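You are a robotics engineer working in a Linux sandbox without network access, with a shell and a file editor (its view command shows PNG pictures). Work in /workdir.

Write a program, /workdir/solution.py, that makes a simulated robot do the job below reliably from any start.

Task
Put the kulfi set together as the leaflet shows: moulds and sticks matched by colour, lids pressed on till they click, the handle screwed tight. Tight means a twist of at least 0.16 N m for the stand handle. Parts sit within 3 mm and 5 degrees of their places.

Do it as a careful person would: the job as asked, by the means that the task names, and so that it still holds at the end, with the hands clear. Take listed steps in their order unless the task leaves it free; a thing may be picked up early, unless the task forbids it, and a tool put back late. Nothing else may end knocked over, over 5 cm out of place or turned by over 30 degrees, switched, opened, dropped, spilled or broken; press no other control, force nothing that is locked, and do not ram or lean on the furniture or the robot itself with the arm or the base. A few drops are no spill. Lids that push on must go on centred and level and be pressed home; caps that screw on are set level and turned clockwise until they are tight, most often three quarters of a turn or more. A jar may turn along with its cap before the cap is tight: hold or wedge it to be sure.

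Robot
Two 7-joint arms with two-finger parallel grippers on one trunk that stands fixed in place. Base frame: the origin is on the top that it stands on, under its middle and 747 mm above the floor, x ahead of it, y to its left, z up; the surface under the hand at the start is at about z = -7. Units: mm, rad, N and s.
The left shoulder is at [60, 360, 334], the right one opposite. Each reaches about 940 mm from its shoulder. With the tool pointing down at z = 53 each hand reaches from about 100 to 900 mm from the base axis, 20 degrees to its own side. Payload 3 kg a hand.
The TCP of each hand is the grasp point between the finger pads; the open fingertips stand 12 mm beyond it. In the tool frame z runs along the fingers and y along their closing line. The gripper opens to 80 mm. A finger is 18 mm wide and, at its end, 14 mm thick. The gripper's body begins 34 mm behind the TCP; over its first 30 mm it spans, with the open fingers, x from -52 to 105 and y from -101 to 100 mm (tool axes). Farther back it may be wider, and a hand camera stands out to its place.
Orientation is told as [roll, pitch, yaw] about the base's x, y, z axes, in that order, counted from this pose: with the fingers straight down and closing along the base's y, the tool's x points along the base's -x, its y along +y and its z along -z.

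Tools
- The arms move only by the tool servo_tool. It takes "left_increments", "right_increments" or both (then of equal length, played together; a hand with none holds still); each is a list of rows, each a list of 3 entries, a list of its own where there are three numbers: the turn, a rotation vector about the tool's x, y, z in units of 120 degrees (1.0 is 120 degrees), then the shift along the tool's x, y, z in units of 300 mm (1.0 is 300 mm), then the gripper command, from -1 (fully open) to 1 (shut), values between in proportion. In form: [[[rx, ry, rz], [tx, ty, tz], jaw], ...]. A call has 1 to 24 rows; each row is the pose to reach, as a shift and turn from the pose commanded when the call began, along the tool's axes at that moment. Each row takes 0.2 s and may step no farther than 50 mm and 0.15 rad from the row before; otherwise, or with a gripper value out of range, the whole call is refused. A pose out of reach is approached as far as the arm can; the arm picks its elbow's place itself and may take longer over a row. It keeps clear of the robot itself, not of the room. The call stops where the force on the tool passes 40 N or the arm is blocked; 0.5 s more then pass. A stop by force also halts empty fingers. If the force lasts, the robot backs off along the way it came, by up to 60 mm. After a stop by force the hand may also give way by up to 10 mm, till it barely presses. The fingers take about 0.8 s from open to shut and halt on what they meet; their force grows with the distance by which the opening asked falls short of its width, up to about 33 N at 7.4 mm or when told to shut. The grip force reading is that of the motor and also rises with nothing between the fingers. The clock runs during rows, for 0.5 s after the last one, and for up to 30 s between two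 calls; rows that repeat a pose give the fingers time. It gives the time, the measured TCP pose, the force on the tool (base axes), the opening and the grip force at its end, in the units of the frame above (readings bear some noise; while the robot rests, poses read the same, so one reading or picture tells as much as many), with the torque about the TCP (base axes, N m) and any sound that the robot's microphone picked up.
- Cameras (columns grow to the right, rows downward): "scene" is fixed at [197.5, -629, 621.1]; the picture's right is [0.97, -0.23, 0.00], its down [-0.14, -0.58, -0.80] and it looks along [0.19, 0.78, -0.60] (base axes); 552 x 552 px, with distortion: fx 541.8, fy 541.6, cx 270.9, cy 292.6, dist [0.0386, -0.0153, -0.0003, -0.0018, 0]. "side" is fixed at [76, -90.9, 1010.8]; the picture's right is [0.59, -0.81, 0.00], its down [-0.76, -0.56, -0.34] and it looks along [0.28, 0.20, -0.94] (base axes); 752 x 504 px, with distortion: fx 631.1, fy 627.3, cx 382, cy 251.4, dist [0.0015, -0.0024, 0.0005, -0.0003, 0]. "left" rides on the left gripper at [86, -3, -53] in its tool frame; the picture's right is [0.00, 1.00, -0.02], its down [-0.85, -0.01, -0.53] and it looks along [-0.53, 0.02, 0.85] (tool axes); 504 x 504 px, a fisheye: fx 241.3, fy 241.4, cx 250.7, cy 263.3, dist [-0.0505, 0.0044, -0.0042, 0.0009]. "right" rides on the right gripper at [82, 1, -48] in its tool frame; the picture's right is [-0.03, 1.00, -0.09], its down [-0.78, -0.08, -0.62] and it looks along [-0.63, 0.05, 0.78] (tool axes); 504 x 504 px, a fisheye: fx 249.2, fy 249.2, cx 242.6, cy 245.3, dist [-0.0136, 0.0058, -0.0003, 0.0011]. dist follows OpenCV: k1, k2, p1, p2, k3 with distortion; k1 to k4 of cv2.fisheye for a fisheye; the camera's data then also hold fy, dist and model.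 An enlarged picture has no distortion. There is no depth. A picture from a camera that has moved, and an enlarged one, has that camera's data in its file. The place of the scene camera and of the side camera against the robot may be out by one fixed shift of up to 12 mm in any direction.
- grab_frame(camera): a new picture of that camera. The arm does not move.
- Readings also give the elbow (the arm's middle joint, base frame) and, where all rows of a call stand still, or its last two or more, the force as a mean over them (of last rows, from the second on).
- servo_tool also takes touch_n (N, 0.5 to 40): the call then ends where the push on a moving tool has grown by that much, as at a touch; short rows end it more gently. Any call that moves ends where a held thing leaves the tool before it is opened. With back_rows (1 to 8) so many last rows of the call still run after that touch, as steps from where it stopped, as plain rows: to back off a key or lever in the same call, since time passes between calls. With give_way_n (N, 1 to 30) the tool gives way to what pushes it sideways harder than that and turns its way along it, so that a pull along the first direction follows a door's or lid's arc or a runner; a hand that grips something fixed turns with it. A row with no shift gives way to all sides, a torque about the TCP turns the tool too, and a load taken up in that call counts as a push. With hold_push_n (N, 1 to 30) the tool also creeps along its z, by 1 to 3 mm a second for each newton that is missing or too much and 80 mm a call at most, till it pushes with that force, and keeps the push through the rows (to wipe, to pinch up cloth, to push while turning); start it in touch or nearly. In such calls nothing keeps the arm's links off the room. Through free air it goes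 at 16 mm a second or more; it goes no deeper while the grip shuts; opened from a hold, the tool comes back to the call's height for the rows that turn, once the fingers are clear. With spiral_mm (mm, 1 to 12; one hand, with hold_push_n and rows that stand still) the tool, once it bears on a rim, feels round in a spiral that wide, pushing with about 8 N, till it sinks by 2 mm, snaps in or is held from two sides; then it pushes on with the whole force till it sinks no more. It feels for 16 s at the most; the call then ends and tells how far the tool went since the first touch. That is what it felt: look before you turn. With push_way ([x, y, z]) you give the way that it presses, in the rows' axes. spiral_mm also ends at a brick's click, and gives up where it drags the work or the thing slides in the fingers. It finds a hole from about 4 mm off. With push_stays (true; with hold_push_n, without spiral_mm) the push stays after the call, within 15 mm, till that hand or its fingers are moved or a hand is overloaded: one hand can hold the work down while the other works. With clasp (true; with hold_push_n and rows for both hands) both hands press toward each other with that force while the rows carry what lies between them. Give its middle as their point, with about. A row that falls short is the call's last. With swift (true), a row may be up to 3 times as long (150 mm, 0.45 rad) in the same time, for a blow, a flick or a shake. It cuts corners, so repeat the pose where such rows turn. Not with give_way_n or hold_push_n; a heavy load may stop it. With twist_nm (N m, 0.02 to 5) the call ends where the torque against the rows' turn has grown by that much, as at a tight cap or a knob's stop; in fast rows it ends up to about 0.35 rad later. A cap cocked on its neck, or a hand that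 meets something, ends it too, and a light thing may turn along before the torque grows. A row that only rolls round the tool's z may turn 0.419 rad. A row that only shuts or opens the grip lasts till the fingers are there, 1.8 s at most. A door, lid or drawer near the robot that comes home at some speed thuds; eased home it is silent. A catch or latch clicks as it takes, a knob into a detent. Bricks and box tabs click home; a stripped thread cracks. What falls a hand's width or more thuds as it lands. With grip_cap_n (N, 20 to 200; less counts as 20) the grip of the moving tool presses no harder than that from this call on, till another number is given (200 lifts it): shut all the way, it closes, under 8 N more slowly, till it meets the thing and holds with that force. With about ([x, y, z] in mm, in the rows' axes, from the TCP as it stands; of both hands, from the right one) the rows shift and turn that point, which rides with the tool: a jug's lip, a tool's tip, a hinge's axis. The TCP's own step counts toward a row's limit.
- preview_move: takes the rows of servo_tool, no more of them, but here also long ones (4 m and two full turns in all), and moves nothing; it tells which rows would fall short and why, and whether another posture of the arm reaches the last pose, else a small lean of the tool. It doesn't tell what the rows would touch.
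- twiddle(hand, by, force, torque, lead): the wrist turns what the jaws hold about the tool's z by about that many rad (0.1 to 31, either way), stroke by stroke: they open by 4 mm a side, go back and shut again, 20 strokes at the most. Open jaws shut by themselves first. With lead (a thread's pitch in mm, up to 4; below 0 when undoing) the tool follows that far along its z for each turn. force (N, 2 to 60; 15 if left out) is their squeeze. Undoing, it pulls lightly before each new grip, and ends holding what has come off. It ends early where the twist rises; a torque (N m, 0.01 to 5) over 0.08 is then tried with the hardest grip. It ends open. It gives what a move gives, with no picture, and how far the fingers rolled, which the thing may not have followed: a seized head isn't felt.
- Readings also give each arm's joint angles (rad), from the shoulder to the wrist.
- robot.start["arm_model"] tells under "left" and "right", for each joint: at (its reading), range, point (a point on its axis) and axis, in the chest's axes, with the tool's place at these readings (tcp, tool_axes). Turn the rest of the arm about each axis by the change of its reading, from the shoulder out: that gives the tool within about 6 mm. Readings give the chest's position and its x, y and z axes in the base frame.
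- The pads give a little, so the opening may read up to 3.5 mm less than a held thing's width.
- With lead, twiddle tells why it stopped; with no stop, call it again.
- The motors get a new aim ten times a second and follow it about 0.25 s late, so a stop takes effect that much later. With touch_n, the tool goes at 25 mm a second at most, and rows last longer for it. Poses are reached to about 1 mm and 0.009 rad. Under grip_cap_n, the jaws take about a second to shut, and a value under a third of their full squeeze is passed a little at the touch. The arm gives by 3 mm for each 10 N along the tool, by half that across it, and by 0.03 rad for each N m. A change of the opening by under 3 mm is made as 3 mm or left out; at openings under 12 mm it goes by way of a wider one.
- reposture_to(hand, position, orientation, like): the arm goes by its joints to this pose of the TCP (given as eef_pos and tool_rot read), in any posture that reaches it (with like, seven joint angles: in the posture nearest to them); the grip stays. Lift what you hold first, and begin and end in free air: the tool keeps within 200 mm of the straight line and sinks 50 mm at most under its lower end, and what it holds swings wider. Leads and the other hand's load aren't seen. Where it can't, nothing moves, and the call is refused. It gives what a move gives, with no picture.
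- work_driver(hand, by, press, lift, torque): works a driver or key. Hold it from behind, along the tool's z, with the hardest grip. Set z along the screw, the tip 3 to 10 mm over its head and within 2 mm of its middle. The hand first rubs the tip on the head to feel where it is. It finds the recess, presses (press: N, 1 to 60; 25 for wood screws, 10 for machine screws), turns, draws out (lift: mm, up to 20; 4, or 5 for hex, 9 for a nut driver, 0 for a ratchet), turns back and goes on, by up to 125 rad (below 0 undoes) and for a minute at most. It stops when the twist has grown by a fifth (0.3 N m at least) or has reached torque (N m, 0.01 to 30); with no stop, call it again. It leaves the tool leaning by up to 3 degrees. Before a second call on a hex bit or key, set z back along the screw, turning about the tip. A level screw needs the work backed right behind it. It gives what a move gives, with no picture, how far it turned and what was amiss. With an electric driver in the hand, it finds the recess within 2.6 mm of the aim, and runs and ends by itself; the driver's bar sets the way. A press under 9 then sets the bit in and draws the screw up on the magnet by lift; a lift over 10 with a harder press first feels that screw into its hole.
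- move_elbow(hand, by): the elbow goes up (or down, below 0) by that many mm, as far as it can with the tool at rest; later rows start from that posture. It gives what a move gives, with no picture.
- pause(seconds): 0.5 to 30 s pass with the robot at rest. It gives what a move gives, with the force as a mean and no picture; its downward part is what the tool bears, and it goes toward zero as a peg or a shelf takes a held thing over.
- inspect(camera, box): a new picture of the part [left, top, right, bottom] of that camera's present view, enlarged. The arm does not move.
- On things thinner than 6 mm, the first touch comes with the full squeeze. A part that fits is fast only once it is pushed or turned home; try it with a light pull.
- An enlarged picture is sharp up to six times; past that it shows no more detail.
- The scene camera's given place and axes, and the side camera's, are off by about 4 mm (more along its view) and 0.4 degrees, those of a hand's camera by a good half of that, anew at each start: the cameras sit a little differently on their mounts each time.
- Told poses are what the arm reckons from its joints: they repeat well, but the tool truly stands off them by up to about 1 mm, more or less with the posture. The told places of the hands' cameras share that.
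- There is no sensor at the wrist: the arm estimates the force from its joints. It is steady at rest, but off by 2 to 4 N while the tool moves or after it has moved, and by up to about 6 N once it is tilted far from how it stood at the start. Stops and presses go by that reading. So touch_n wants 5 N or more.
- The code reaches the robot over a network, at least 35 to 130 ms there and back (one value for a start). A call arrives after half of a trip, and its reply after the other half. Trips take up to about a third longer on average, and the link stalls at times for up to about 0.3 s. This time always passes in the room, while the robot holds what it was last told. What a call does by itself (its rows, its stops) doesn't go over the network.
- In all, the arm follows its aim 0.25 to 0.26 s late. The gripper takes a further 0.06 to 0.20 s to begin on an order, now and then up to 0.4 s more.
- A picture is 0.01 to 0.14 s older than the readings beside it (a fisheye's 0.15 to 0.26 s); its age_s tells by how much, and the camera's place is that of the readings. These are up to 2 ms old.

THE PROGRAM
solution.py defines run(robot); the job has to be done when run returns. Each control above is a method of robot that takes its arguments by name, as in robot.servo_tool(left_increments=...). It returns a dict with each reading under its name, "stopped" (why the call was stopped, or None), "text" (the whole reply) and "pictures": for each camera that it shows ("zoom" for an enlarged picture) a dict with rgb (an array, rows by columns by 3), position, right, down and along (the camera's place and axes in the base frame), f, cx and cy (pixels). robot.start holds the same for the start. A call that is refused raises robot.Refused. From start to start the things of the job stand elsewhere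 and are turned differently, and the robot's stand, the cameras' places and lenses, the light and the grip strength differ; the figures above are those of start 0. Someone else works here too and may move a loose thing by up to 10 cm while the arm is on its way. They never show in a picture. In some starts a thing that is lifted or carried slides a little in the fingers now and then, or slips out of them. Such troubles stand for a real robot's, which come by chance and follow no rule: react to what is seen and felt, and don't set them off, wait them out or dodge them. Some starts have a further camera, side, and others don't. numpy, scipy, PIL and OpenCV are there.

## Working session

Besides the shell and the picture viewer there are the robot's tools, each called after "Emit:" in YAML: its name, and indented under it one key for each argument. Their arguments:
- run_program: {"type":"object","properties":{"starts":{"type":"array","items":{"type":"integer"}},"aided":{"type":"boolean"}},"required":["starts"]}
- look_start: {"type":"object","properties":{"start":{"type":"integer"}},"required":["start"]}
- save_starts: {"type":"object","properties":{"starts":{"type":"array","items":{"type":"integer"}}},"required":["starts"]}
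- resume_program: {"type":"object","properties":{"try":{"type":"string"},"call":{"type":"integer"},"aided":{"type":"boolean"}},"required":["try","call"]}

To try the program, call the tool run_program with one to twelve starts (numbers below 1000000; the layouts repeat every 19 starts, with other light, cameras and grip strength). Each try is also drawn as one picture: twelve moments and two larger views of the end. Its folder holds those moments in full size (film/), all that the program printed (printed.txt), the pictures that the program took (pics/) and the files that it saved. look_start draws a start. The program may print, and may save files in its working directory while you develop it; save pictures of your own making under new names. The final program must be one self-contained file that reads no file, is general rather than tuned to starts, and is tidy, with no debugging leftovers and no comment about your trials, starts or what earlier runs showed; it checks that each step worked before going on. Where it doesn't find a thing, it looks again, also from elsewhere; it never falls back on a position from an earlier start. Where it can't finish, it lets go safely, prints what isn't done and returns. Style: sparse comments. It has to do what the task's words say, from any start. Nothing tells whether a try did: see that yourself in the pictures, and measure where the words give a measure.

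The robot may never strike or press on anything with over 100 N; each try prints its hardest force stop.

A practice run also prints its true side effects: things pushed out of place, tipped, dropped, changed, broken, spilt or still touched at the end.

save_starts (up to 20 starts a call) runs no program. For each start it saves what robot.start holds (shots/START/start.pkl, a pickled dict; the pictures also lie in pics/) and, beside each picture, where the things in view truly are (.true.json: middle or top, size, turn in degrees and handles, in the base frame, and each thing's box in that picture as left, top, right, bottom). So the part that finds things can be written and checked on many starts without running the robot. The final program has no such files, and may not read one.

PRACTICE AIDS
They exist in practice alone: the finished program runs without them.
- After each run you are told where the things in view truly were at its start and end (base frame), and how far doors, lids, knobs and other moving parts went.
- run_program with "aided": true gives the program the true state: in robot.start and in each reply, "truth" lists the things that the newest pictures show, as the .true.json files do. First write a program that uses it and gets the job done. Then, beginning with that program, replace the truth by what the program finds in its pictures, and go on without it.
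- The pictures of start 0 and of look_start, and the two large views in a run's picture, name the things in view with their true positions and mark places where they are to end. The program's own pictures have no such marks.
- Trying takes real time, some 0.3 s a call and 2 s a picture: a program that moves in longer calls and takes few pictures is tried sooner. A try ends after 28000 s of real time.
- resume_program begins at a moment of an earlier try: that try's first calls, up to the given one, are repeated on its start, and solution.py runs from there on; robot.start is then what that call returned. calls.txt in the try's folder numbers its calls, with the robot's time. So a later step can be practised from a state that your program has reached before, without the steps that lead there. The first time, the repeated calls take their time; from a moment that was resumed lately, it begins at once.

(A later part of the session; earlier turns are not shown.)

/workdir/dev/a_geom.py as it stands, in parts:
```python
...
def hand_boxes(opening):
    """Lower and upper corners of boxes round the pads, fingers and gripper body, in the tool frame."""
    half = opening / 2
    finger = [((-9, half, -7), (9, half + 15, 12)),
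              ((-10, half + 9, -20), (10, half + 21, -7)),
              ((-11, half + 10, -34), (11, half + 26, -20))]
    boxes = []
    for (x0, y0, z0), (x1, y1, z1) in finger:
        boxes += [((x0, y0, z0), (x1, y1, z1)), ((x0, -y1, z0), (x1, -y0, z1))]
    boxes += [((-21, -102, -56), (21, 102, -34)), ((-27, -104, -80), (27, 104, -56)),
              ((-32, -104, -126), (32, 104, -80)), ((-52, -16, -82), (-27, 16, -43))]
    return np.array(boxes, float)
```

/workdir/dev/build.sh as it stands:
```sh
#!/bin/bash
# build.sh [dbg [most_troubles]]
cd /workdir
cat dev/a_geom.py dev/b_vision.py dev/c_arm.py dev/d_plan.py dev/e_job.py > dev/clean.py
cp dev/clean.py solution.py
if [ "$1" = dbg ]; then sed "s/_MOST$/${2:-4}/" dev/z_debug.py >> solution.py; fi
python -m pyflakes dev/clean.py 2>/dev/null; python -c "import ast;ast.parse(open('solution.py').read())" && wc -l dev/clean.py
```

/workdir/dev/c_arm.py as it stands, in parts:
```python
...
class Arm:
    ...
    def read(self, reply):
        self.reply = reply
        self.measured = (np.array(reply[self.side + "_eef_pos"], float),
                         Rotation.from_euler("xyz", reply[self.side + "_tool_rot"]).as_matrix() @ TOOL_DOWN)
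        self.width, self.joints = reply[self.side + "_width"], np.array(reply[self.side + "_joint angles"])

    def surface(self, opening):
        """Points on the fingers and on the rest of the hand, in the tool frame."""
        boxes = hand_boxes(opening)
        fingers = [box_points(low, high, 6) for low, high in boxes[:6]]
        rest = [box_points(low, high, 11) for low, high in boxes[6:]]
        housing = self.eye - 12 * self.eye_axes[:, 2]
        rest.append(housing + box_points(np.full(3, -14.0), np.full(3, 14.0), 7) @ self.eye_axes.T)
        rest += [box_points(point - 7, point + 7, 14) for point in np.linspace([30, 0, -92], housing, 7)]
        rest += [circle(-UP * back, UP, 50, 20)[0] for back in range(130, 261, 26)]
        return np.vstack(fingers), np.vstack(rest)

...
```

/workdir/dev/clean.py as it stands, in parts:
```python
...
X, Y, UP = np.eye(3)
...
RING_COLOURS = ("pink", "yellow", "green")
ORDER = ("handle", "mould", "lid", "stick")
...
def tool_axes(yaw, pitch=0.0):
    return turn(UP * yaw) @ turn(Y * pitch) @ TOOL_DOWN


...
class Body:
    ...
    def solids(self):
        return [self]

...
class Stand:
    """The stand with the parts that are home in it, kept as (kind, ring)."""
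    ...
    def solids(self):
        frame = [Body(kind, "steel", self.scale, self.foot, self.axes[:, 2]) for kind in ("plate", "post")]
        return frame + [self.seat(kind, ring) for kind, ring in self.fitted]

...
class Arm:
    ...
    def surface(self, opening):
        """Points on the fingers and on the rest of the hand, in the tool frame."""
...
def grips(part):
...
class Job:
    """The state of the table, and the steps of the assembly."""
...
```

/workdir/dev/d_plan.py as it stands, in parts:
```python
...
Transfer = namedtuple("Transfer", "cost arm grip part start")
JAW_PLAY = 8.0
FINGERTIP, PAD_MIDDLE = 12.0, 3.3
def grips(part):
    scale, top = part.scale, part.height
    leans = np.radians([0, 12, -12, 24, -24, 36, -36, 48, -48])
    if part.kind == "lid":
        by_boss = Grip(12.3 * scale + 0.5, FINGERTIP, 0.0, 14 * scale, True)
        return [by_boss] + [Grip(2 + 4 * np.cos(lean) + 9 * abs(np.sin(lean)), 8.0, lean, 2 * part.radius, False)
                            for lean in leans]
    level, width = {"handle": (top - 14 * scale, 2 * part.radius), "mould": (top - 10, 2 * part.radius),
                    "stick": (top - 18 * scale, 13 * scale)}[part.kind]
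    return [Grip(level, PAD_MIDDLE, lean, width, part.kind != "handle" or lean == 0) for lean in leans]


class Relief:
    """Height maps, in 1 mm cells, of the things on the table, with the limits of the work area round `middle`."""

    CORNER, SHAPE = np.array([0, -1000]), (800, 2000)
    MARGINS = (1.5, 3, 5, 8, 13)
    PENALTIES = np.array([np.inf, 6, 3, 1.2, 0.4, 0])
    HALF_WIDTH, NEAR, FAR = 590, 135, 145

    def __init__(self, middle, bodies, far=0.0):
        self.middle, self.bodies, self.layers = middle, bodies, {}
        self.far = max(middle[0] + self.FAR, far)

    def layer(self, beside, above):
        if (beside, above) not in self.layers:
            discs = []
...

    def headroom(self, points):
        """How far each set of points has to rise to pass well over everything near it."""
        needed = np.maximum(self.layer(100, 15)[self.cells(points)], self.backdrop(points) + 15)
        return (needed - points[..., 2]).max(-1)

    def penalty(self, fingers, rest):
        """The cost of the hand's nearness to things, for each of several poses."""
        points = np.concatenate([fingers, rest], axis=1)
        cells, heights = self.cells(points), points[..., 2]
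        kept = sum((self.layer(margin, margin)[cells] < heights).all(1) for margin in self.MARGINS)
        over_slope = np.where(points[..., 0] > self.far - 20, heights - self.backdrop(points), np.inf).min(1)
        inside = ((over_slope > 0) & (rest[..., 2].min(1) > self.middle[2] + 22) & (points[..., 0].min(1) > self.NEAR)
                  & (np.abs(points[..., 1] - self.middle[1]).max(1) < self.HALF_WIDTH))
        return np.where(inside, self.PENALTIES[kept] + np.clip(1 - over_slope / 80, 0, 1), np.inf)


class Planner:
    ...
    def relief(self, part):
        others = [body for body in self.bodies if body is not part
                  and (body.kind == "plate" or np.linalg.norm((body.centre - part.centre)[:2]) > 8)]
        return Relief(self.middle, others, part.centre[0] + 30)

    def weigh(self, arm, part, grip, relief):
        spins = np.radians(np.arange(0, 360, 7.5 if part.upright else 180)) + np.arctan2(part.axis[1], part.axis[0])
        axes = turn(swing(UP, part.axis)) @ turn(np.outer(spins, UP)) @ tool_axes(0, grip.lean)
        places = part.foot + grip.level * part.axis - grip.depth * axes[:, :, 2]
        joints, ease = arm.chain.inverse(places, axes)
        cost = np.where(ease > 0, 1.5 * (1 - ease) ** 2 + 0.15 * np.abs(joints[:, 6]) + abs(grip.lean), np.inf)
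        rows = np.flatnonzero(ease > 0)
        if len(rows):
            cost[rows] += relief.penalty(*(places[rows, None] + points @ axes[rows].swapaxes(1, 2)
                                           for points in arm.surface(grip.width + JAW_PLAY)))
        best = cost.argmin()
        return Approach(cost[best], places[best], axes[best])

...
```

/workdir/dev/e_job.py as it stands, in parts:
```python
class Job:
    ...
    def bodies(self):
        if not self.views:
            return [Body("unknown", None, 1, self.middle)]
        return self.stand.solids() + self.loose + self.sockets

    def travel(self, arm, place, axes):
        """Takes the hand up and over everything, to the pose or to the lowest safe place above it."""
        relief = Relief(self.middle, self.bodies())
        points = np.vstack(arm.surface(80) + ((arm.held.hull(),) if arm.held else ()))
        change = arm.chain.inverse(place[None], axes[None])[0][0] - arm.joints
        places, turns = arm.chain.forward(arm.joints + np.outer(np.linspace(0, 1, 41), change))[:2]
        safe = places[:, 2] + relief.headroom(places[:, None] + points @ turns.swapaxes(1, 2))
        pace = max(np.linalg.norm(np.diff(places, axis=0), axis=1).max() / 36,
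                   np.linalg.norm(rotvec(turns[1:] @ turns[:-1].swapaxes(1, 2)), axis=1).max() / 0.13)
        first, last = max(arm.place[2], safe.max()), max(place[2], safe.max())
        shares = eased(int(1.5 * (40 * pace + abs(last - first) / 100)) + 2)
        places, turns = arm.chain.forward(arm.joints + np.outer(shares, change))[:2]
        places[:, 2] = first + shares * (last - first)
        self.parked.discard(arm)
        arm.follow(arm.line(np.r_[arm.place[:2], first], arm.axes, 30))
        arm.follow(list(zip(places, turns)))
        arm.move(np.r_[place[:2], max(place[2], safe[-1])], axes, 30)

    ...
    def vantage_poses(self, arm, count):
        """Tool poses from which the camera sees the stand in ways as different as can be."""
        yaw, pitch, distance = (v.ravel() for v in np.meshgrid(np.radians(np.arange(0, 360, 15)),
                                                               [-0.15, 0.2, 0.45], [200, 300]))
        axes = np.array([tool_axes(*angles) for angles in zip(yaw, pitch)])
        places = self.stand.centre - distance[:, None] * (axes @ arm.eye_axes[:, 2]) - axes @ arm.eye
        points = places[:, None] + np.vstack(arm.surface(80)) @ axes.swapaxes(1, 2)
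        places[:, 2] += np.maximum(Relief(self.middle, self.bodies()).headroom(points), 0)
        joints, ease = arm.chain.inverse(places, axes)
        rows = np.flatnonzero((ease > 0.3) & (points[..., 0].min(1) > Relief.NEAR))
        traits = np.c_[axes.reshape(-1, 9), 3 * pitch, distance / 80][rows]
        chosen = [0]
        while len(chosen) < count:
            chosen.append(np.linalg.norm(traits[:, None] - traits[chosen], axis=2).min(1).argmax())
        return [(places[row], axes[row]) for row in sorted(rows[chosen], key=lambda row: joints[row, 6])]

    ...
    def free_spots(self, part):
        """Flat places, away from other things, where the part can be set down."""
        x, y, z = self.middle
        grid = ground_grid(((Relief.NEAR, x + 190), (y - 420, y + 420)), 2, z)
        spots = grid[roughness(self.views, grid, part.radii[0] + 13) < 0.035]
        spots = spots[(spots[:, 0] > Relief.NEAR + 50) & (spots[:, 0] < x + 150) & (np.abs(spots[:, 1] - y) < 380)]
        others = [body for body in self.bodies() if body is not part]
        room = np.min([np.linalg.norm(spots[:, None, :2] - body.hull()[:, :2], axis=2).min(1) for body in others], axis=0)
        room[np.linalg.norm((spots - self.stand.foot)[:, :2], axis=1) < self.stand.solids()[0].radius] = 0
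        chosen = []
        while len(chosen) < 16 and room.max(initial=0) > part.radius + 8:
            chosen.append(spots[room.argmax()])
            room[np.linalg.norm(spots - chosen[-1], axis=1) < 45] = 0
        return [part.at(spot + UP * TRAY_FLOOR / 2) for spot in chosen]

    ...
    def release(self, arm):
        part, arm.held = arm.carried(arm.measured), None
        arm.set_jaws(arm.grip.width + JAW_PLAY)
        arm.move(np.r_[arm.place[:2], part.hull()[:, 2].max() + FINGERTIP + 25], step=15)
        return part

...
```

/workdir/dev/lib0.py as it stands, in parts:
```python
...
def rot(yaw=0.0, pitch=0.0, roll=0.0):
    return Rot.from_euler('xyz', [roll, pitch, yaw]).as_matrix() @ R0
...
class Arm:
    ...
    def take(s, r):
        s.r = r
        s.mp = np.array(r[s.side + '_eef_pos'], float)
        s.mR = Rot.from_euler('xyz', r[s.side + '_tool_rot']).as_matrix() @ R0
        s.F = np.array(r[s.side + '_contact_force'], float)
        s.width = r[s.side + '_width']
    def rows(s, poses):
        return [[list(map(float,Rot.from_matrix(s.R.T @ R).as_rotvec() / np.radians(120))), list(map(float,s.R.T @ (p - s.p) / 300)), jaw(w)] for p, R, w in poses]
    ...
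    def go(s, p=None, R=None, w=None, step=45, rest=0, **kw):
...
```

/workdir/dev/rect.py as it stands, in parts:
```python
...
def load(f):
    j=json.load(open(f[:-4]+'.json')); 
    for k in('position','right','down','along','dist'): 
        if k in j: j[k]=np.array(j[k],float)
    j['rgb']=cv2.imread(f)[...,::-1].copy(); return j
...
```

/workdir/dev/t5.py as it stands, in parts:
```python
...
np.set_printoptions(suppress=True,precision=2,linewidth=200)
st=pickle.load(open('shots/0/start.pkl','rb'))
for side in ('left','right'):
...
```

```bash
cd /workdir && python - <<'E'
def sub(p,*pairs):
    s=open(p).read()
    for a,b in pairs:
        assert a in s,(p,a); s=s.replace(a,b)
    open(p,'w').write(s)
open('/workdir/dev/ed.py','w').write('''def sub(p,*pairs):
    p='/workdir/dev/'+p; s=open(p).read()
    for a,b in pairs:
        assert s.count(a)>=1,(p,a); s=s.replace(a,b)
    open(p,'w').write(s)
def func(p,name,text,indent=4):
    """replace a def (method if indent=4) by text"""
    import re
    p='/workdir/dev/'+p; s=open(p).read()
    m=list(re.finditer(r'^'+' '*indent+r'def '+name+r'\\(.*\\n(?:(?:'+' '*(indent+1)+r'.*)?\\n)*',s,re.M)); assert len(m)==1,(name,len(m)); m=m[0]
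    old=m.group(0); tail=old[len(old.rstrip('\\n')):]
    open(p,'w').write(s[:m.start()]+(text.strip('\\n')+tail if text else '')+s[m.end():])
''')
sub('dev/a_geom.py',('''              ((-10, half + 9, -20), (10, half + 21, -7)),
              ((-11, half + 10, -34), (11, half + 26, -20))]''','''              ((-10, half + 9, -12), (10, half + 17, -7)),
              ((-10, half + 9, -20), (10, half + 21, -12)),
              ((-11, half + 10, -34), (11, half + 26, -20))]'''))
sub('dev/c_arm.py',('boxes[:6]','boxes[:8]'),('boxes[6:]','boxes[8:]'))
sub('dev/d_plan.py',('JAW_PLAY = 8.0','GRASP_PLAY, RELEASE_PLAY = 7.0, 4.0'),('top - 10,','top - 8,'),
('''        if len(rows):
''','''        play = GRASP_PLAY if part in self.bodies else RELEASE_PLAY
        if len(rows):
'''),('grip.width + JAW_PLAY','grip.width + play'))
sub('dev/e_job.py',('arm.grip.width + JAW_PLAY','arm.grip.width + RELEASE_PLAY'),('JAW_PLAY','GRASP_PLAY'))
E
dev/build.sh dbg 3; python dev/t8.py 0 5 10 12 | sed 's/ l:.*//' & python dev/t8.py 2 6 13 17 | sed 's/ l:.*//'; wait
```

```text
1244 dev/clean.py
2 [389. 212.  -1.] 19 2.7s
    h:l0(0.0)>None m:l0(0.4)>4 m:l12(0.5)>0 m:l12(0.7)>3 m:r24(1.5)>1 m:l-12(3.1)>5 m:l24(7.2)>2
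6 [358. -22.  -9.] 19 3.0s
    h:r0(0.0)>None m:r12(0.4)>1 m:l12(0.5)>0 m:l0(0.6)>3 m:l12(0.8)>5 m:r36(4.3)>2 m:r36(4.3)>4
13 [313. 197.  -7.] 19 2.8s
    h:l0(4.2)>[461. 225.] h:r0(0.2)>None m:l12(0.5)>0 m:l24(0.8)>4 m:r24(1.4)>1 m:r-12(2.8)>3 m:l24(7.2)>5 m:l36(12.3)>[257. 379.] m:r-12(6.7)>2
17 [ 304. -117.   -8.] 18 2.7s
    h:r0(0.2)>None m:r12(0.5)>5 m:l12(0.7)>1 m:l12(0.9)>4 m:r12(1.7)>3 m:r36(4.6)>0 TROUBLE no further mould is to be seen 4.1s
0 [300. 173.  -7.] 19 2.7s
    h:l0(4.2)>[403. 261.] h:r0(0.1)>None m:l12(0.5)>5 m:r12(0.7)>1 m:r12(1.3)>2 m:l36(1.7)>4 m:l36(4.3)>3 m:l-12(5.4)>0
5 [344. 122.  -1.] 19 2.5s
    h:l0(0.3)>None m:r12(0.5)>0 m:r12(0.8)>1 m:l24(1.6)>5 m:l24(1.6)>2 m:l48(1.7)>3 TROUBLE no mould can be reached 7.7s
10 [319. 206.  -5.] 19 2.7s
    h:l0(4.2)>[467. 172.] h:r0(0.2)>None m:l12(0.5)>5 m:l0(0.6)>0 m:l24(1.6)>3 m:l-24(3.2)>1 m:l48(4.7)>4 m:l36(9.8)>[241. 350.] m:r12(3.7)>2
12 [386. 130.  -7.] 19 3.6s
    h:r0(0.0)>None m:r12(0.4)>1 m:r12(0.6)>0 m:l12(0.8)>4 m:r24(1.0)>3 m:l0(6.1)>5 m:l0(6.5)>2
```

```bash
cd /workdir && cat > dev/t9.py <<'E'
import sys; sys.path.insert(0,'dev')
from clean import *
import pickle,types
st=pickle.load(open('shots/0/start.pkl','rb')); J=Job(types.SimpleNamespace(start=st)); a=J.arms[0]
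def dist(pts,b):
    # distance to overhang-filled body
    lv=np.linspace(0,b.height,60); r=np.interp(lv,b.levels,b.radii); r=np.maximum.accumulate(r[::-1])[::-1]
    d=np.linalg.norm((pts-b.foot)[:,:2],axis=1)[:,None]-r; h=(pts[:,2]-b.foot[2])[:,None]-lv
    return np.maximum(d,h).min()
for s in (0.96,1.1):
  for kind in ('mould','lid','stick'):
    S=Stand([0,0,0],0,s,RING_COLOURS*2); S.fitted={('handle',None)}|{(k,r) for k in ORDER[1:ORDER.index(kind)+1] for r in range(1,6)}
    seat=S.seat(kind,0)
    for g in grips(seat)[:9 if kind=='mould' else 1]:
        f,r=a.surface(g.width+4); o=''
        for y in np.radians(np.arange(0,181,5)):
            ax=tool_axes(y,g.lean); p=seat.foot+g.level*UP-g.depth*ax[:,2]
            cf=min(dist(p+f@ax.T,b) for b in S.solids()); cr=min(dist(p+r@ax.T,b) for b in S.solids())
            if min(cf,cr)>1: o+=f' {np.degrees(y):.0f}:{cf:.0f}/{cr:.0f}'
        print(s,kind,round(np.degrees(g.lean)),o)
E
python dev/t9.py
```

```text
0.96 mould 0  30:1/6
0.96 mould 12 
0.96 mould -12  180:3/3
0.96 mould 24  0:2/4 65:2/6
0.96 mould -24  115:2/6 180:2/15
0.96 mould 36  0:1/15 75:2/5
0.96 mould -36  105:2/5 180:1/28
0.96 mould 48  0:1/24
0.96 mould -48  95:2/1 180:1/30
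0.96 lid 0  0:12/4 5:12/4 10:11/5 15:12/5 20:12/6 25:13/9 30:13/8 35:13/6 40:12/4 45:12/2 50:11/1 130:11/1 135:12/2 140:12/4 145:13/2
0.96 stick 0  0:17/13 5:17/13 10:17/13 15:17/15 20:17/16 25:17/17 30:17/15 35:17/12 40:17/8 45:16/5 50:13/1 130:13/1 135:16/5 140:17/7 145:17/5 150:17/4 155:17/4 160:17/4 165:17/4 170:17/4 175:17/4 180:17/4
1.1 mould 0  25:2/3 30:2/9 35:2/5 40:2/2 140:2/2 145:2/5
1.1 mould 12  30:2/6 35:1/11 55:2/7 60:4/2
1.1 mould -12  120:4/2 125:2/7 145:1/9 150:2/7 155:3/6 160:3/5 165:2/6 170:3/8 175:4/8 180:6/9
1.1 mould 24  30:2/6 35:1/11 60:2/12 65:2/7 70:5/2
1.1 mould -24  110:5/2 115:2/7 120:2/12 145:1/17 150:2/17 155:3/17 160:3/18 165:2/19 170:2/20 175:3/21 180:5/21
1.1 mould 36  0:4/6 5:3/6 10:2/6 15:2/6 20:3/6 25:3/7 30:1/9 70:2/10 75:4/5
1.1 mould -36  105:4/5 110:2/10 150:1/15 155:3/16 160:3/19 165:2/22 170:2/22 175:3/27 180:4/28
1.1 mould 48  0:4/21 5:3/21 10:2/20 15:2/19 20:3/17 25:3/17 30:2/11 80:3/1
1.1 mould -48  95:4/1 100:3/1 150:2/11 155:3/17 160:3/17 165:2/22 170:2/25 175:3/26 180:4/31
1.1 lid 0  25:17/3 30:18/9 35:17/10 40:16/7 45:16/3 135:16/3 140:16/7 145:17/5
1.1 stick 0  0:20/6 5:20/7 10:20/7 15:20/7 20:20/9 25:20/11 30:20/14 35:20/13 40:20/11 45:20/9 50:18/5 130:18/5 135:20/9 140:20/9 145:20/5 150:20/2
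```

```bash
cd /workdir && python - <<'E'
import sys; sys.path.insert(0,'dev')
from ed import *
sub('d_plan.py',('GRASP_PLAY, RELEASE_PLAY = 7.0, 4.0','GRASP_PLAY, RELEASE_PLAY = 7.0, 3.0'),('top - 8,','top - 7,'),
('MARGINS = (1.5, 3, 5, 8, 13)','MARGINS = (0.5, 1.8, 3, 5, 8, 13)'),('[np.inf, 6, 3, 1.2, 0.4, 0]','[np.inf, 8, 4.5, 2.5, 1.2, 0.4, 0]'),
('HALF_WIDTH, NEAR, FAR = 590, 135, 145','HALF_WIDTH, FAR = 590, 145\n    ROBOT = np.array([(60, 360, 100), (60, -360, 100), (0, 0, 120), (-1000, 0, 1050)])'),
('''        inside = ((over_slope > 0) & (rest[..., 2].min(1) > self.middle[2] + 22) & (points[..., 0].min(1) > self.NEAR)
                  & (np.abs(points[..., 1] - self.middle[1]).max(1) < self.HALF_WIDTH))
''','''        inside = (over_slope > 0) & (rest[..., 2].min(1) > self.middle[2] + 22) & self.admits(rest)
'''),
('''    def headroom(''','''    def admits(self, points):
        """Whether each set of points keeps off the robot's columns and the sides of the work area."""
        clear = [(np.hypot(points[..., 0] - x, points[..., 1] - y) > radius).all(-1) for x, y, radius in self.ROBOT]
        return np.all(clear, axis=0) & (np.abs(points[..., 1] - self.middle[1]).max(-1) < self.HALF_WIDTH)

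    def headroom('''))
sub('e_job.py',('''        places[:, 2] += np.maximum(Relief(self.middle, self.bodies()).headroom(points), 0)
''','''        relief = Relief(self.middle, self.bodies())
        places[:, 2] += np.maximum(relief.headroom(points), 0)
'''),('(points[..., 0].min(1) > Relief.NEAR))','relief.admits(points))'),('((Relief.NEAR, x + 190)','((150, x + 190)'),('Relief.NEAR + 50','190'))
E
dev/build.sh dbg 3; python dev/t8.py 0 5 10 12 | sed 's/ l:.*//' & python dev/t8.py 2 6 13 17 | sed 's/ l:.*//'; wait
```

```text
1250 dev/clean.py
2 [389. 212.  -1.] 19 2.6s
    h:l0(0.0)>None m:l0(0.4)>4 m:l12(0.5)>0 m:l12(0.7)>3 m:r24(1.5)>1 m:l0(2.5)>5 m:l24(5.7)>2
6 [358. -22.  -9.] 19 2.9s
    h:r0(0.0)>None m:r12(0.4)>1 m:l12(0.5)>0 m:l0(0.6)>3 m:l0(1.4)>5 m:r36(3.8)>2 m:r36(3.8)>4
13 [313. 197.  -7.] 19 2.7s
    h:l0(4.2)>[462. 225.] h:r0(0.2)>None m:l12(0.5)>0 m:l24(0.8)>4 m:r24(1.4)>1 m:r24(1.8)>3 m:l24(5.4)>5 m:l36(11.1)>[256. 377.] m:r-12(5.5)>2
17 [ 304. -117.   -8.] 18 2.7s
    h:r0(0.2)>None m:r12(0.5)>5 m:l12(0.7)>1 m:l12(0.9)>4 m:r24(1.4)>3 m:r36(4.1)>0 TROUBLE no further mould is to be seen 4.9s
0 [300. 173.  -7.] 19 2.7s
    h:l0(4.2)>[402. 261.] h:r0(0.1)>None m:l12(0.5)>5 m:r12(0.7)>1 m:l24(1.3)>3 m:l36(3.8)>4 m:l0(4.7)>0 m:r24(5.7)>2
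5 [344. 122.  -1.] 19 2.5s
    h:l0(0.3)>None m:r12(0.6)>0 m:r12(0.8)>1 m:l24(1.6)>5 m:l24(1.6)>2 m:l48(1.7)>3 m:l36(9.6)>4
10 [319. 206.  -5.] 19 2.5s
    h:l0(4.2)>[468. 174.] h:r0(0.2)>None m:l12(0.5)>5 m:l0(0.6)>0 m:l36(1.3)>3 m:l-24(3.2)>1 m:l48(4.2)>4 m:l48(6.7)>2
12 [386. 130.  -7.] 19 3.9s
    h:r0(0.0)>None m:r12(0.4)>1 m:r12(0.6)>0 m:l12(0.8)>4 m:r24(1.0)>3 m:l0(4.6)>5 m:l0(4.7)>2
```

Emit:
run_program:
  starts: [0,6,13]
  aided: true

```text
start 0: the program ran to its end; ended at 471 s after 246 calls; force stops 0; side effects: none; picture: runs/009_start0/film.png
truly, at the start (base frame, mm): kulfi stand middle [300.0, 173.0, 35.0], turned -106.0 degrees; yellow kulfi mould middle [272.0, 309.0, 38.0], turned -29.0 degrees; yellow kulfi stick middle [455.0, -49.0, 53.0], turned -94.0 degrees; green kulfi mould middle [385.0, 516.0, 38.0], turned 75.0 degrees; green kulfi stick middle [451.0, -135.0, 53.0], turned -94.0 degrees; pink kulfi mould middle [252.0, 530.0, 38.0], turned -145.0 degrees; pink kulfi stick middle [459.0, -8.0, 53.0], turned -94.0 degrees; yellow kulfi mould middle [263.0, 432.0, 38.0], turned -12.0 degrees; yellow kulfi stick middle [448.0, -175.0, 53.0], turned -94.0 degrees; green kulfi mould middle [361.0, 348.0, 38.0], turned -81.0 degrees; green kulfi stick middle [445.0, -219.0, 53.0], turned -94.0 degrees; pink kulfi mould middle [412.0, 418.0, 38.0], turned 82.0 degrees; pink kulfi stick middle [454.0, -91.0, 53.0], turned -94.0 degrees; stand handle middle [465.0, 389.0, 43.0], turned 29.0 degrees; mould lid middle [347.0, -88.0, 5.0], turned -54.0 degrees; mould lid middle [260.0, -33.0, 5.0], turned -8.0 degrees
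truly, at the end (base frame, mm): kulfi stand middle [301.0, 174.0, 35.0], turned -105.0 degrees; yellow kulfi mould middle [272.0, 309.0, 38.0], turned -29.0 degrees; yellow kulfi stick middle [455.0, -49.0, 53.0], turned -94.0 degrees; green kulfi mould middle [345.0, 131.0, 41.0], turned 53.0 degrees; green kulfi stick middle [451.0, -135.0, 53.0], turned -94.0 degrees; pink kulfi mould middle [252.0, 530.0, 38.0], turned -145.0 degrees; pink kulfi stick middle [459.0, -8.0, 53.0], turned -94.0 degrees; yellow kulfi mould middle [263.0, 432.0, 38.0], turned -12.0 degrees; yellow kulfi stick middle [448.0, -175.0, 53.0], turned -94.0 degrees; green kulfi mould middle [361.0, 348.0, 38.0], turned -81.0 degrees; green kulfi stick middle [445.0, -219.0, 53.0], turned -94.0 degrees; pink kulfi mould middle [412.0, 418.0, 38.0], turned 82.0 degrees; pink kulfi stick middle [454.0, -91.0, 53.0], turned -94.0 degrees; stand handle middle [301.0, 174.0, 111.0], turned -66.0 degrees; mould lid middle [347.0, -88.0, 5.0], turned -54.0 degrees; mould lid middle [260.0, -33.0, 5.0], turned -8.0 degrees
Looking again: the right arm fell short.
Looking again: the right arm fell short.
Looking again: the right arm fell short.
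calls 246 time 471.4

start 6: the program ran to its end; ended at 627 s after 355 calls; force stops 0; side effects: none; picture: runs/009_start6/film.png
truly, at the start (base frame, mm): kulfi stand middle [358.0, -22.0, 37.0], turned -97.0 degrees; yellow kulfi mould middle [274.0, -391.0, 40.0], turned 89.0 degrees; yellow kulfi stick middle [464.0, 355.0, 58.0], turned -86.0 degrees; green kulfi mould middle [342.0, -410.0, 40.0], turned 87.0 degrees; green kulfi stick middle [470.0, 262.0, 58.0], turned -86.0 degrees; pink kulfi mould middle [297.0, -217.0, 40.0], turned 127.0 degrees; pink kulfi stick middle [460.0, 402.0, 58.0], turned -86.0 degrees; yellow kulfi mould middle [362.0, -193.0, 40.0], turned -107.0 degrees; yellow kulfi stick middle [473.0, 215.0, 58.0], turned -86.0 degrees; green kulfi mould middle [258.0, -327.0, 40.0], turned -10.0 degrees; green kulfi stick middle [477.0, 168.0, 58.0], turned -86.0 degrees; pink kulfi mould middle [330.0, -278.0, 40.0], turned -117.0 degrees; pink kulfi stick middle [467.0, 308.0, 58.0], turned -86.0 degrees; stand handle middle [455.0, -342.0, 45.0], turned -118.0 degrees; mould lid middle [377.0, 276.0, 4.0], turned -3.0 degrees; mould lid middle [249.0, 353.0, 4.0], turned -169.0 degrees
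truly, at the end (base frame, mm): kulfi stand middle [358.0, -22.0, 37.0], turned -97.0 degrees; yellow kulfi mould middle [274.0, -391.0, 40.0], turned 89.0 degrees; yellow kulfi stick middle [464.0, 355.0, 58.0], turned -86.0 degrees; green kulfi mould middle [342.0, -410.0, 40.0], turned 87.0 degrees; green kulfi stick middle [470.0, 262.0, 58.0], turned -86.0 degrees; pink kulfi mould middle [421.0, 3.0, 44.0], turned 173.0 degrees; pink kulfi stick middle [460.0, 402.0, 58.0], turned -86.0 degrees; yellow kulfi mould middle [367.0, 45.0, 44.0], turned -100.0 degrees; yellow kulfi stick middle [473.0, 215.0, 58.0], turned -86.0 degrees; green kulfi mould middle [258.0, -327.0, 40.0], turned -10.0 degrees; green kulfi stick middle [477.0, 168.0, 58.0], turned -86.0 degrees; pink kulfi mould middle [295.0, -49.0, 44.0], turned -177.0 degrees; pink kulfi stick middle [467.0, 308.0, 58.0], turned -86.0 degrees; stand handle middle [358.0, -22.0, 121.0], turned 129.0 degrees; mould lid middle [377.0, 276.0, 4.0], turned -3.0 degrees; mould lid middle [249.0, 353.0, 4.0], turned -169.0 degrees
Looking again: the left arm fell short.
Looking again: the left arm fell short.
Looking again: the left arm fell short.
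calls 355 time 626.9

start 13: the program ran to its end; ended at 788 s after 410 calls; force stops 0; side effects: kulfi mould3 is still touched; picture: runs/009_start13/film.png
truly, at the start (base frame, mm): kulfi stand middle [313.0, 197.0, 39.0], turned -79.0 degrees; yellow kulfi mould middle [312.0, 465.0, 42.0], turned 65.0 degrees; yellow kulfi stick middle [459.0, -6.0, 60.0], turned -84.0 degrees; green kulfi mould middle [232.0, 471.0, 42.0], turned 11.0 degrees; green kulfi stick middle [468.0, -99.0, 60.0], turned -84.0 degrees; pink kulfi mould middle [214.0, 390.0, 42.0], turned -171.0 degrees; pink kulfi stick middle [454.0, 41.0, 60.0], turned -84.0 degrees; yellow kulfi mould middle [303.0, 389.0, 42.0], turned -49.0 degrees; yellow kulfi stick middle [472.0, -146.0, 60.0], turned -84.0 degrees; green kulfi mould middle [217.0, 572.0, 42.0], turned -19.0 degrees; green kulfi stick middle [477.0, -192.0, 60.0], turned -84.0 degrees; pink kulfi mould middle [284.0, 564.0, 42.0], turned 116.0 degrees; pink kulfi stick middle [463.0, -52.0, 60.0], turned -84.0 degrees; stand handle middle [411.0, 466.0, 48.0], turned 132.0 degrees; mould lid middle [379.0, -76.0, 7.0], turned 51.0 degrees; mould lid middle [252.0, 16.0, 7.0], turned -73.0 degrees
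truly, at the end (base frame, mm): kulfi stand middle [316.0, 197.0, 39.0], turned -78.0 degrees; yellow kulfi mould middle [331.0, 130.0, 47.0], turned -2.0 degrees; yellow kulfi stick middle [459.0, -6.0, 60.0], turned -84.0 degrees; green kulfi mould middle [232.0, 471.0, 42.0], turned 11.0 degrees; green kulfi stick middle [468.0, -99.0, 60.0], turned -84.0 degrees; pink kulfi mould middle [214.0, 390.0, 42.0], turned -171.0 degrees; pink kulfi stick middle [454.0, 41.0, 60.0], turned -84.0 degrees; yellow kulfi mould middle [553.0, -329.0, 316.0], turned 78.0 degrees; yellow kulfi stick middle [472.0, -146.0, 60.0], turned -84.0 degrees; green kulfi mould middle [217.0, 572.0, 42.0], turned -19.0 degrees; green kulfi stick middle [477.0, -192.0, 60.0], turned -84.0 degrees; pink kulfi mould middle [366.0, 243.0, 47.0], turned 161.0 degrees; pink kulfi stick middle [463.0, -52.0, 60.0], turned -84.0 degrees; stand handle middle [316.0, 197.0, 124.0], turned 65.0 degrees; mould lid middle [379.0, -76.0, 7.0], turned 51.0 degrees; mould lid middle [252.0, 16.0, 7.0], turned -73.0 degrees
Looking again: the right arm fell short.
Looking again: the right arm fell short.
Looking again: the right arm fell short.
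calls 410 time 787.7
```

```bash
cd /workdir; cut -c1-220 runs/009_start0/log.txt; grep -B2 TROUBLE runs/009_start{6,13}/log.txt | cut -c1-160; tail -12 runs/009_start0/calls.txt | cut -c1-200
```

```text
[10 10s]   fit spot_stand stand q0.99 d[-1.5 -0.8 -3.5] yaw-1.1 err[ 1.  -1.3] tt0
[10 10s]   fit spot_stand stand q0.96 d[ 0.4  0.6 -1.7] yaw-1.0 err[-2.1 -2.4] tt0
[20 29s]   fit calibrate stand q0.98 d[-0.3  2.9  1.3] yaw-0.1 err[0.7 1.6] tt0
[21 29s]   fit calibrate stand q1.00 d[-0.3 -0.3  0.6] yaw-0.0 err[0.4 1.3] tt0
[26 37s]   fit calibrate stand q0.97 d[-2.4 -0.1 -1. ] yaw-0.0 err[-1.8  1.5] tt0
[27 37s]   fit calibrate stand q0.93 d[ 0.3 -0.5  1.1] yaw0.1 err[-1.4  0.9] tt0
[32 43s]   fit calibrate stand q0.99 d[-0.3 -1.1  0. ] yaw0.1 err[-2.   0.3] tt0
[33 43s]   fit calibrate stand q0.99 d[ 0.3 -0.5  0.8] yaw-0.1 err[-1.8 -0.2] tt0
[38 51s]   fit calibrate stand q0.99 d[ 1.4 -2.1 -0.2] yaw-0.2 err[-0.7 -1.8] tt0
[39 51s]   fit calibrate stand q0.99 d[ 0.9 -0.1  1.4] yaw0.2 err[ 0.2 -1.8] tt0
[44 56s]   fit calibrate stand q0.99 d[1.4 0.2 1.2] yaw0.1 err[ 0.7 -1.6] tt0
[45 56s]   fit calibrate stand q1.00 d[0.4 0.3 0.3] yaw0.0 err[ 1.1 -1.3] tt0
[50 63s]   fit calibrate stand q0.97 d[ 1.7  2.2 -0.6] yaw0.1 err[2.4 0.7] tt0
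[51 63s]   fit calibrate stand q1.00 d[-0.3  0.5  0.4] yaw-0.1 err[2.1 1.1] tt0
[62 87s]   fit calibrate stand q0.93 d[-1.8  2.7 -2.1] yaw-0.0 err[0.6 3.3] tt0
[63 87s]   fit calibrate stand q0.67 d[ 0.3 -0.2  1. ] yaw0.2 err[0.9 3.1] tt0
[68 94s]   fit calibrate stand q0.99 d[ 2.  -1.2  2.5] yaw0.1 err[2.6 2.1] tt0
[69 94s]   fit calibrate stand q0.68 d[-0.5 -0.7  1.2] yaw0.2 err[2.1 1.4] tt0
[74 102s]   fit calibrate stand q0.98 d[-0.8 -4.6 -1.2] yaw0.1 err[ 1.7 -2.5] tt0
[75 102s]   fit calibrate stand q0.99 d[-0.6 -0.1  0.9] yaw-0.0 err[ 1.1 -2.6] tt0
[80 108s]   fit calibrate stand q0.97 d[-2.  -0.3  1.4] yaw-0.0 err[-0.3 -2.8] tt0
[81 108s]   fit calibrate stand q0.99 d[-0.3  0.4  0.4] yaw0.0 err[-0.6 -2.4] tt0
[86 115s]   fit calibrate stand q0.97 d[-3.8  2.  -1.3] yaw-0.1 err[-4.1 -0.8] tt0
[87 115s]   fit calibrate stand q1.00 d[0.4 0.3 0.2] yaw0.1 err[-3.7 -0.5] tt0
[92 122s]   fit calibrate stand q0.99 d[0.4 2.6 1. ] yaw0.1 err[-3.7  1.8] tt0
[93 122s]   fit calibrate stand q0.95 d[0.9 0.  1.1] yaw0.0 err[-2.8  1.8] tt0
[93 122s] CALIB [299.7 173.3  -6.8] dia178.3 yaw14.1 [ 0.6 -2.3  0.5 -2.3  2.5 -3.7] [ 0.8  2.6  1.9  2.8  0.  -1. ]
[126 156s]   fit spot_stand stand q0.98 d[-0.6 -0.5 -0.1] yaw0.3 err[-0.6 -0.2] tt0
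[126 156s]   fit spot_stand stand q0.98 d[-0.7 -0.3 -0. ] yaw-0.0 err[-0.7  0. ] tt0
[126 156s]   fit spot_stand stand q0.97 d[-0.7 -1.  -0. ] yaw-0.0 err[-0.7 -0.7] tt0
[126 156s]   fit spot_stand stand q0.94 d[-0.1 -0.1 -0. ] yaw-0.0 err[-0.1  0.2] tt0
[126 156s]   fit spot_stand stand q0.98 d[-0.2 -0.3 -0.1] yaw-0.1 err[-0.2 -0. ] tt0
[126 156s]   fit spot_stand stand q1.00 d[-0.1 -0.7 -0.1] yaw-0.2 err[-0.1 -0.4] tt0
[126 156s] SURVEY 6 views 19 of 19 stand [299.9 172.6  -6.9] | bh463,389 pm252,529 pm411,417 ym263,432 ym273,309 gm385,516 gm360,348 wl234,-183 wl258,-115 wl258,-31 wl330,-199 wl342,-27 wl346,-90 ps458,-8 ps453,-89 ys454
[126 156s] PLAN blue handle [462.9 389.1  -3.4] az1.00 left lean0 w32.9 cost4.2/0.1 cpu2
[133 170s]   fit locate blue handle q0.66 d[1.6 0.2 2.1] tilt0.0/0.0 err[-0.5  0.3  1.6] tt0
[137 174s]   fit locate blue handle q0.63 d[-0.2 -0.1 -0.2] tilt0.1/0.1 err[-0.7  0.2  1.4] tt0
[139 177s]   feel 8 free left over [-0.3  0.3 -0.1] F [ 2.7 -0.3 -0.8]
[140 179s]   width 32.9 q [-0.26, 0.16, 0.16, 2.7, -0.12, 0.28, 0.01]
[144 185s]  STAGE blue handle [402.  263.3  -5. ] q [-0.06, -0.3, 0.38, 2.85, 0.2, 0.58, -0.13]
[147 186s]   fit locate_held blue handle q0.60 d[-0.4 -0.4 -0.6] tilt1.0/0.8 err[-1.   0.3  1.2] tt1
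[151 192s]   fit locate_held blue handle q0.66 d[-0.3  0.1  0.2] tilt0.2/0.1 err[-1.1  0.8  0.9] tt1
[153 196s]   feel 6 touch left over [ 0.  -0.3  7.2] F [ 0.8 -1.6 -0.7]
[156 199s] PLAN blue handle [402.3 263.1  -5.9] az1.00 right lean0 w32.9 cost0.1/0.1 cpu0
[167 221s]   fit locate blue handle q0.71 d[-0.9  0.8 -0. ] tilt0.0/0.0 err[-0.6  0.9  1.8] tt0
[170 223s]   fit locate blue handle q0.69 d[-0.   0.2  0. ] tilt0.0/0.0 err[-0.6  1.1  1.9] tt0
[172 226s]   feel 8 free left over [-0.   0.2 -0.3] F [-0.1 -0.9 -0.4]
[173 228s]   width 32.9 q [1.02, 0.83, 0.06, 1.5, -0.05, 0.81, 0.83]
[177 234s]  SEAT blue handle None q [0.9, 0.33, 0.26, 2.09, -0.13, 0.74, 0.06]
[179 235s]   fit locate_stand stand q0.98 d[-0.3  0.4  0. ] yaw0.2 err[-0.4  0.1] tt0
[180 235s]   fit locate_held blue handle q0.68 d[-0.2 -0.7 -0.5] tilt1.0/1.4 err[-1.  -0.5  0.6] tt1
[183 238s]   fit locate_held blue handle q0.71 d[-0.2 -0.3  0.3] tilt0.3/0.3 err[-1.3 -0.2  0.8] tt1
[184 238s]   fit locate_stand stand q0.98 d[-0.2  0.7  0. ] yaw0.0 err[-0.5  0.7] tt0
[186 241s]   feel 6 touch left over [-1.1 -2.  12.1] F [-2.1 -5.   1.4]
[187 294s]   !! twiddle None ['fingers rolled: 12.008']
[188 346s]   !! twiddle None ['fingers rolled: 12.008']
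[189 372s]   !! twiddle the twist at the wrist rose to the torque asked for ['fingers rolled: 3.037']
[192 375s]   fit locate_stand stand q0.99 d[2.3 0.9 0. ] yaw1.0 err[0.8 0.6] tt0
[193 375s]   fit locate blue handle q0.65 d[-0.5 -0.5  1.8] tilt0.1/0.1 err[0.3 0.1 1.4] tt0
[193 375s] PLAN green mould [385.  516.   -3.4] az1.00 left lean12 w42.9 cost0.5/0.2 cpu2
[204 395s]   fit locate green mould q0.81 d[ 0.1  0.6 -1.2] tilt0.2/0.2 err[ 0.1  0.6 -1.3] tt0
[207 397s]   fit locate green mould q0.78 d[-0.  -0.1  0. ] tilt0.1/0.3 err[ 0.1  0.5 -1.3] tt0
[209 401s]   feel 8 free left over [-0.3 -0.2 -0.2] F [-0.3 -2.7 -0.2]
[210 402s]   width 39.1 q [-0.42, 0.13, -0.03, 2.7, -0.01, 0.52, -0.04]
[214 411s]  SEAT green mould 5 q [0.12, -0.39, 0.5, 2.62, 0.34, 1.07, 0.38]
[216 412s]   fit locate_stand stand q0.99 d[-0.3 -1.4  0. ] yaw0.0 err[ 0.5 -0.8] tt0
[217 412s]   fit locate_held green mould q0.79 d[ 0.9 -0.1 -0.8] tilt1.0/1.1 err[ 0.7  0.4 -2.1] tt0
[221 419s]   fit locate_held green mould q0.70 d[ 0.1  0.1 -0.2] tilt0.1/0.4 err[ 1.8  0.1 -2.1] tt1
[222 419s]   fit locate_stand stand q0.98 d[0.5 0.9 0. ] yaw-0.1 err[0.9 0.2] tt0
[224 426s]   feel 6 touch left over [ 0.5 -0.   3.1] F [-0.3  0.2 -0.6]
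[228 430s]   fit locate_stand stand q0.99 d[-0.3 -0.6  0. ] yaw0.0 err[ 0.7 -0.4] tt0
[229 430s]   fit locate green mould q0.87 d[-0.   0.6 -1.5] tilt0.1/0.1 err[ 0.3 -0.3 -1.1] tt0
[229 430s] PLAN yellow mould [272.6 309.5  -3.4] az1.00 right lean12 w42.9 cost0.7/0.4 cpu1
[237 454s] TROUBLE the right arm fell short
[239 456s] TROUBLE the right arm fell short
[241 458s] TROUBLE the right arm fell short
runs/009_start6/log.txt-[269 500s]   fit locate pink mould q0.88 d[-1.2 -0.4 -1.8] tilt0.1/0.1 err[-1.1  0.  -1.5] tt0
runs/009_start6/log.txt-[269 500s] PLAN green mould [ 257.1 -327.3   -5.5] az1.00 left lean0 w47.3 cost1.4/0.1 cpu1
runs/009_start6/log.txt:[271 508s] TROUBLE the left arm fell short
--
runs/009_start6/log.txt-[306 546s] SURVEY 6 views 15 of 15 stand [357.6 -22.9  -8.9] | gm257,-327 gm341,-410 ym272,-391 wl246,178 wl246,354 wl250,258 wl326,373 
runs/009_start6/log.txt-[306 546s] PLAN green mould [ 257.  -327.4   -5.4] az1.00 left lean0 w47.3 cost1.4/0.1 cpu1
runs/009_start6/log.txt:[312 564s] TROUBLE the left arm fell short
--
runs/009_start6/log.txt-[345 599s] SURVEY 6 views 15 of 15 stand [357.5 -22.8  -8.9] | gm257,-327 gm341,-409 ym273,-391 wl246,178 wl246,350 wl250,258 wl362,194 
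runs/009_start6/log.txt-[345 599s] PLAN green mould [ 257.  -327.4   -5.4] az1.00 left lean0 w47.3 cost1.4/0.1 cpu1
runs/009_start6/log.txt:[351 617s] TROUBLE the left arm fell short
--
runs/009_start13/log.txt-[294 570s]   fit locate_held yellow mould q0.86 d[-0.  -0.  -0.1] tilt0.0/0.3 err[ 1.7 -0.5 -0.6] tt2
runs/009_start13/log.txt-[295 570s]   fit locate_stand stand q0.93 d[-1.3  0.2 -0. ] yaw-0.0 err[1.1 0.5] tt0
runs/009_start13/log.txt:[296 572s] TROUBLE the right arm fell short
--
runs/009_start13/log.txt-[349 670s]   fit locate_held yellow mould q0.85 d[ 0.  -0.1 -0.1] tilt0.2/0.1 err[ 1.3 -0.3 -1. ] tt1
runs/009_start13/log.txt-[350 670s]   fit locate_stand stand q0.93 d[-1.1 -0.4  0. ] yaw0.0 err[1.  0.4] tt0
runs/009_start13/log.txt:[351 671s] TROUBLE the right arm fell short
--
runs/009_start13/log.txt-[403 771s]   fit locate_held yellow mould q0.85 d[-0.  -0.  -0.1] tilt0.1/0.2 err[ 1.4 -0.7 -1.1] tt2
runs/009_start13/log.txt-[404 771s]   fit locate_stand stand q0.93 d[-1.5 -0.4  0. ] yaw-0.2 err[0.7 0.3] tt0
runs/009_start13/log.txt:[405 773s] TROUBLE the right arm fell short
235 447.0 s servo_tool
236 451.2 s servo_tool
237 453.9 s servo_tool
238 454.6 s servo_tool
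239 455.8 s servo_tool
240 456.6 s servo_tool
241 457.8 s servo_tool
242 459.1 s servo_tool
243 464.1 s servo_tool
244 469.1 s servo_tool
245 470.6 s servo_tool
246 471.4 s servo_tool
```

```bash
cd /workdir && cat > solution.py <<'E'
import numpy as np
def run(robot):
    print(robot.start['text']); print([k for k in robot.start if 'left' not in k and 'right' not in k])
    for d in ([0,0,.1],[0,0,-.1],[.1,0,0],[-.1,0,0],[0,.1,0],[0,-.1,0]):
        print(d,robot.preview_move(right_increments=[[[0,0,0],d,-1]])['text'][:300])
    robot.grab_frame(camera='scene'); robot.grab_frame(camera='side')
E
```

```text
(no output)
```

Emit:
resume_program:
  try: "runs/009_start0"
  call: 237

```text
start 0: the program ran to its end; ended at 454 s after 8 calls; force stops 0; side effects: none; picture: runs/010_start0/film.png
truly, at the start (base frame, mm): kulfi stand middle [300.0, 173.0, 35.0], turned -106.0 degrees; yellow kulfi mould middle [272.0, 309.0, 38.0], turned -29.0 degrees; yellow kulfi stick middle [455.0, -49.0, 53.0], turned -94.0 degrees; green kulfi mould middle [385.0, 516.0, 38.0], turned 75.0 degrees; green kulfi stick middle [451.0, -135.0, 53.0], turned -94.0 degrees; pink kulfi mould middle [252.0, 530.0, 38.0], turned -145.0 degrees; pink kulfi stick middle [459.0, -8.0, 53.0], turned -94.0 degrees; yellow kulfi mould middle [263.0, 432.0, 38.0], turned -12.0 degrees; yellow kulfi stick middle [448.0, -175.0, 53.0], turned -94.0 degrees; green kulfi mould middle [361.0, 348.0, 38.0], turned -81.0 degrees; green kulfi stick middle [445.0, -219.0, 53.0], turned -94.0 degrees; pink kulfi mould middle [412.0, 418.0, 38.0], turned 82.0 degrees; pink kulfi stick middle [454.0, -91.0, 53.0], turned -94.0 degrees; stand handle middle [465.0, 389.0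, 43.0], turned 29.0 degrees; mould lid middle [347.0, -88.0, 5.0], turned -54.0 degrees; mould lid middle [260.0, -33.0, 5.0], turned -8.0 degrees
truly, at the end (base frame, mm): kulfi stand middle [301.0, 174.0, 35.0], turned -105.0 degrees; yellow kulfi mould middle [272.0, 309.0, 38.0], turned -29.0 degrees; yellow kulfi stick middle [455.0, -49.0, 53.0], turned -94.0 degrees; green kulfi mould middle [345.0, 131.0, 41.0], turned 53.0 degrees; green kulfi stick middle [451.0, -135.0, 53.0], turned -94.0 degrees; pink kulfi mould middle [252.0, 530.0, 38.0], turned -145.0 degrees; pink kulfi stick middle [459.0, -8.0, 53.0], turned -94.0 degrees; yellow kulfi mould middle [263.0, 432.0, 38.0], turned -12.0 degrees; yellow kulfi stick middle [448.0, -175.0, 53.0], turned -94.0 degrees; green kulfi mould middle [361.0, 348.0, 38.0], turned -81.0 degrees; green kulfi stick middle [445.0, -219.0, 53.0], turned -94.0 degrees; pink kulfi mould middle [412.0, 418.0, 38.0], turned 82.0 degrees; pink kulfi stick middle [454.0, -91.0, 53.0], turned -94.0 degrees; stand handle middle [301.0, 174.0, 111.0], turned -66.0 degrees; mould lid middle [347.0, -88.0, 5.0], turned -54.0 degrees; mould lid middle [260.0, -33.0, 5.0], turned -8.0 degrees
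time: 453.9
left_eef_pos: [474.2, 602.9, 300.0]
left_tool_rot: [0.004, 0.002, 0.0]
left_contact_force: [2.1, -0.3, -1.8]
left_moment: [-0.05, 0.19, -0.06]
left_width: 45.9
left_gripper_force: 0.1
left_joint angles: [-0.387, -0.164, -0.14, 2.344, -0.031, 0.96, -0.506]
left_elbow: [82.1, 381.1, 659.0]
right_eef_pos: [271.6, 309.8, 207.8]
right_tool_rot: [-0.002, 0.208, 2.749]
right_contact_force: [1.1, -0.7, -0.4]
right_moment: [-0.17, 0.12, 0.04]
right_width: 50.5
right_gripper_force: 0.1
right_joint angles: [0.471, 1.272, 1.464, 1.422, -1.421, 1.644, -0.881]
right_elbow: [294.0, -149.0, 419.0]
right hand out of reach, approached as far as the arm can: row 4 (row 4: the arm would meet the other arm; short by 12.0 mm and 0.0 rad)
right joints allow a turn about the tool's z of: [0.873, -2.618]
chest position: [-0.1, -0.1, 334.1]
chest axes: [[1.0, 0.0, 0.0], [0.0, 1.0, 0.0], [0.0, 0.0, 1.0]]
['stopped', 'text', 'time', 'chest position', 'chest axes', 'pictures', 'arm_model']
[0, 0, 0.1] right hand would fall short: row 1 (row 1: the arm would meet the other arm; short by 29.0 mm and 0.0 rad; no clear posture reaches the last pose from here; it does with the tool turned by [0.244, -0.105, 0.052] rad about the base axes)
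[0, 0, -0.1] every row is in reach
[0.1, 0, 0] every row is in reach
[-0.1, 0, 0] right hand would fall short: row 1 (row 1: the arm would meet the other arm; short by 30.0 mm and 0.0 rad; no clear posture reaches the last pose from here; it does with the tool turned by [0.105, 0.244, 0.0] rad about the base axes)
[0, 0.1, 0] every row is in reach
[0, -0.1, 0] right hand would fall short: row 1 (row 1: the arm would meet the other arm; short by 30.0 mm and 0.0 rad; no clear posture reaches the last pose from here; it does with the tool turned by [0.244, -0.105, 0.052] rad about the base axes)
```

```bash
cd /workdir && (cat dev/lib0.py; cat <<'E'
import re
def run(robot):
    R=Arm(robot,'right')
    R.go([380,150,260])
    r=robot.reposture_to(hand='right',position=[380,150,260],orientation=[0,0,1.5],like=[1.0,0.3,0,1.9,0,0.9,-0.5]); print(r['text'][:0],r['time'],r['right_joint angles'],r['right_eef_pos'],r['right_tool_rot'])
    R.take(r); R.p,R.R=R.mp,R.mR
    S=np.array([60,360,0.])
    for az in (-10,-40):
      u=np.array([np.cos(np.radians(az)),np.sin(np.radians(az)),0])
      for z in (20,100,200,300):
        o=f'az{az} z{z}:'
        for yaw in (-45,0,45,90,135,180):
            A=rot(np.radians(yaw+az))
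            ds=[340]+list(range(310,130,-15))
            t=robot.preview_move(right_increments=R.rows([(S+u*d+[0,0,z],A,50) for d in ds]))['text']
            m=re.search(r'\(row (\d+): ([^;]*); short by ([\d.]+)',t)
            o+=f" {yaw}:{ds[int(m[1])-1]+float(m[3]):.0f}{'' if 'other arm' in m[2] else m[2]}" if m else f' {yaw}:{t[:40]}'
        print(o)
E
) > solution.py
```

```text
(no output)
```

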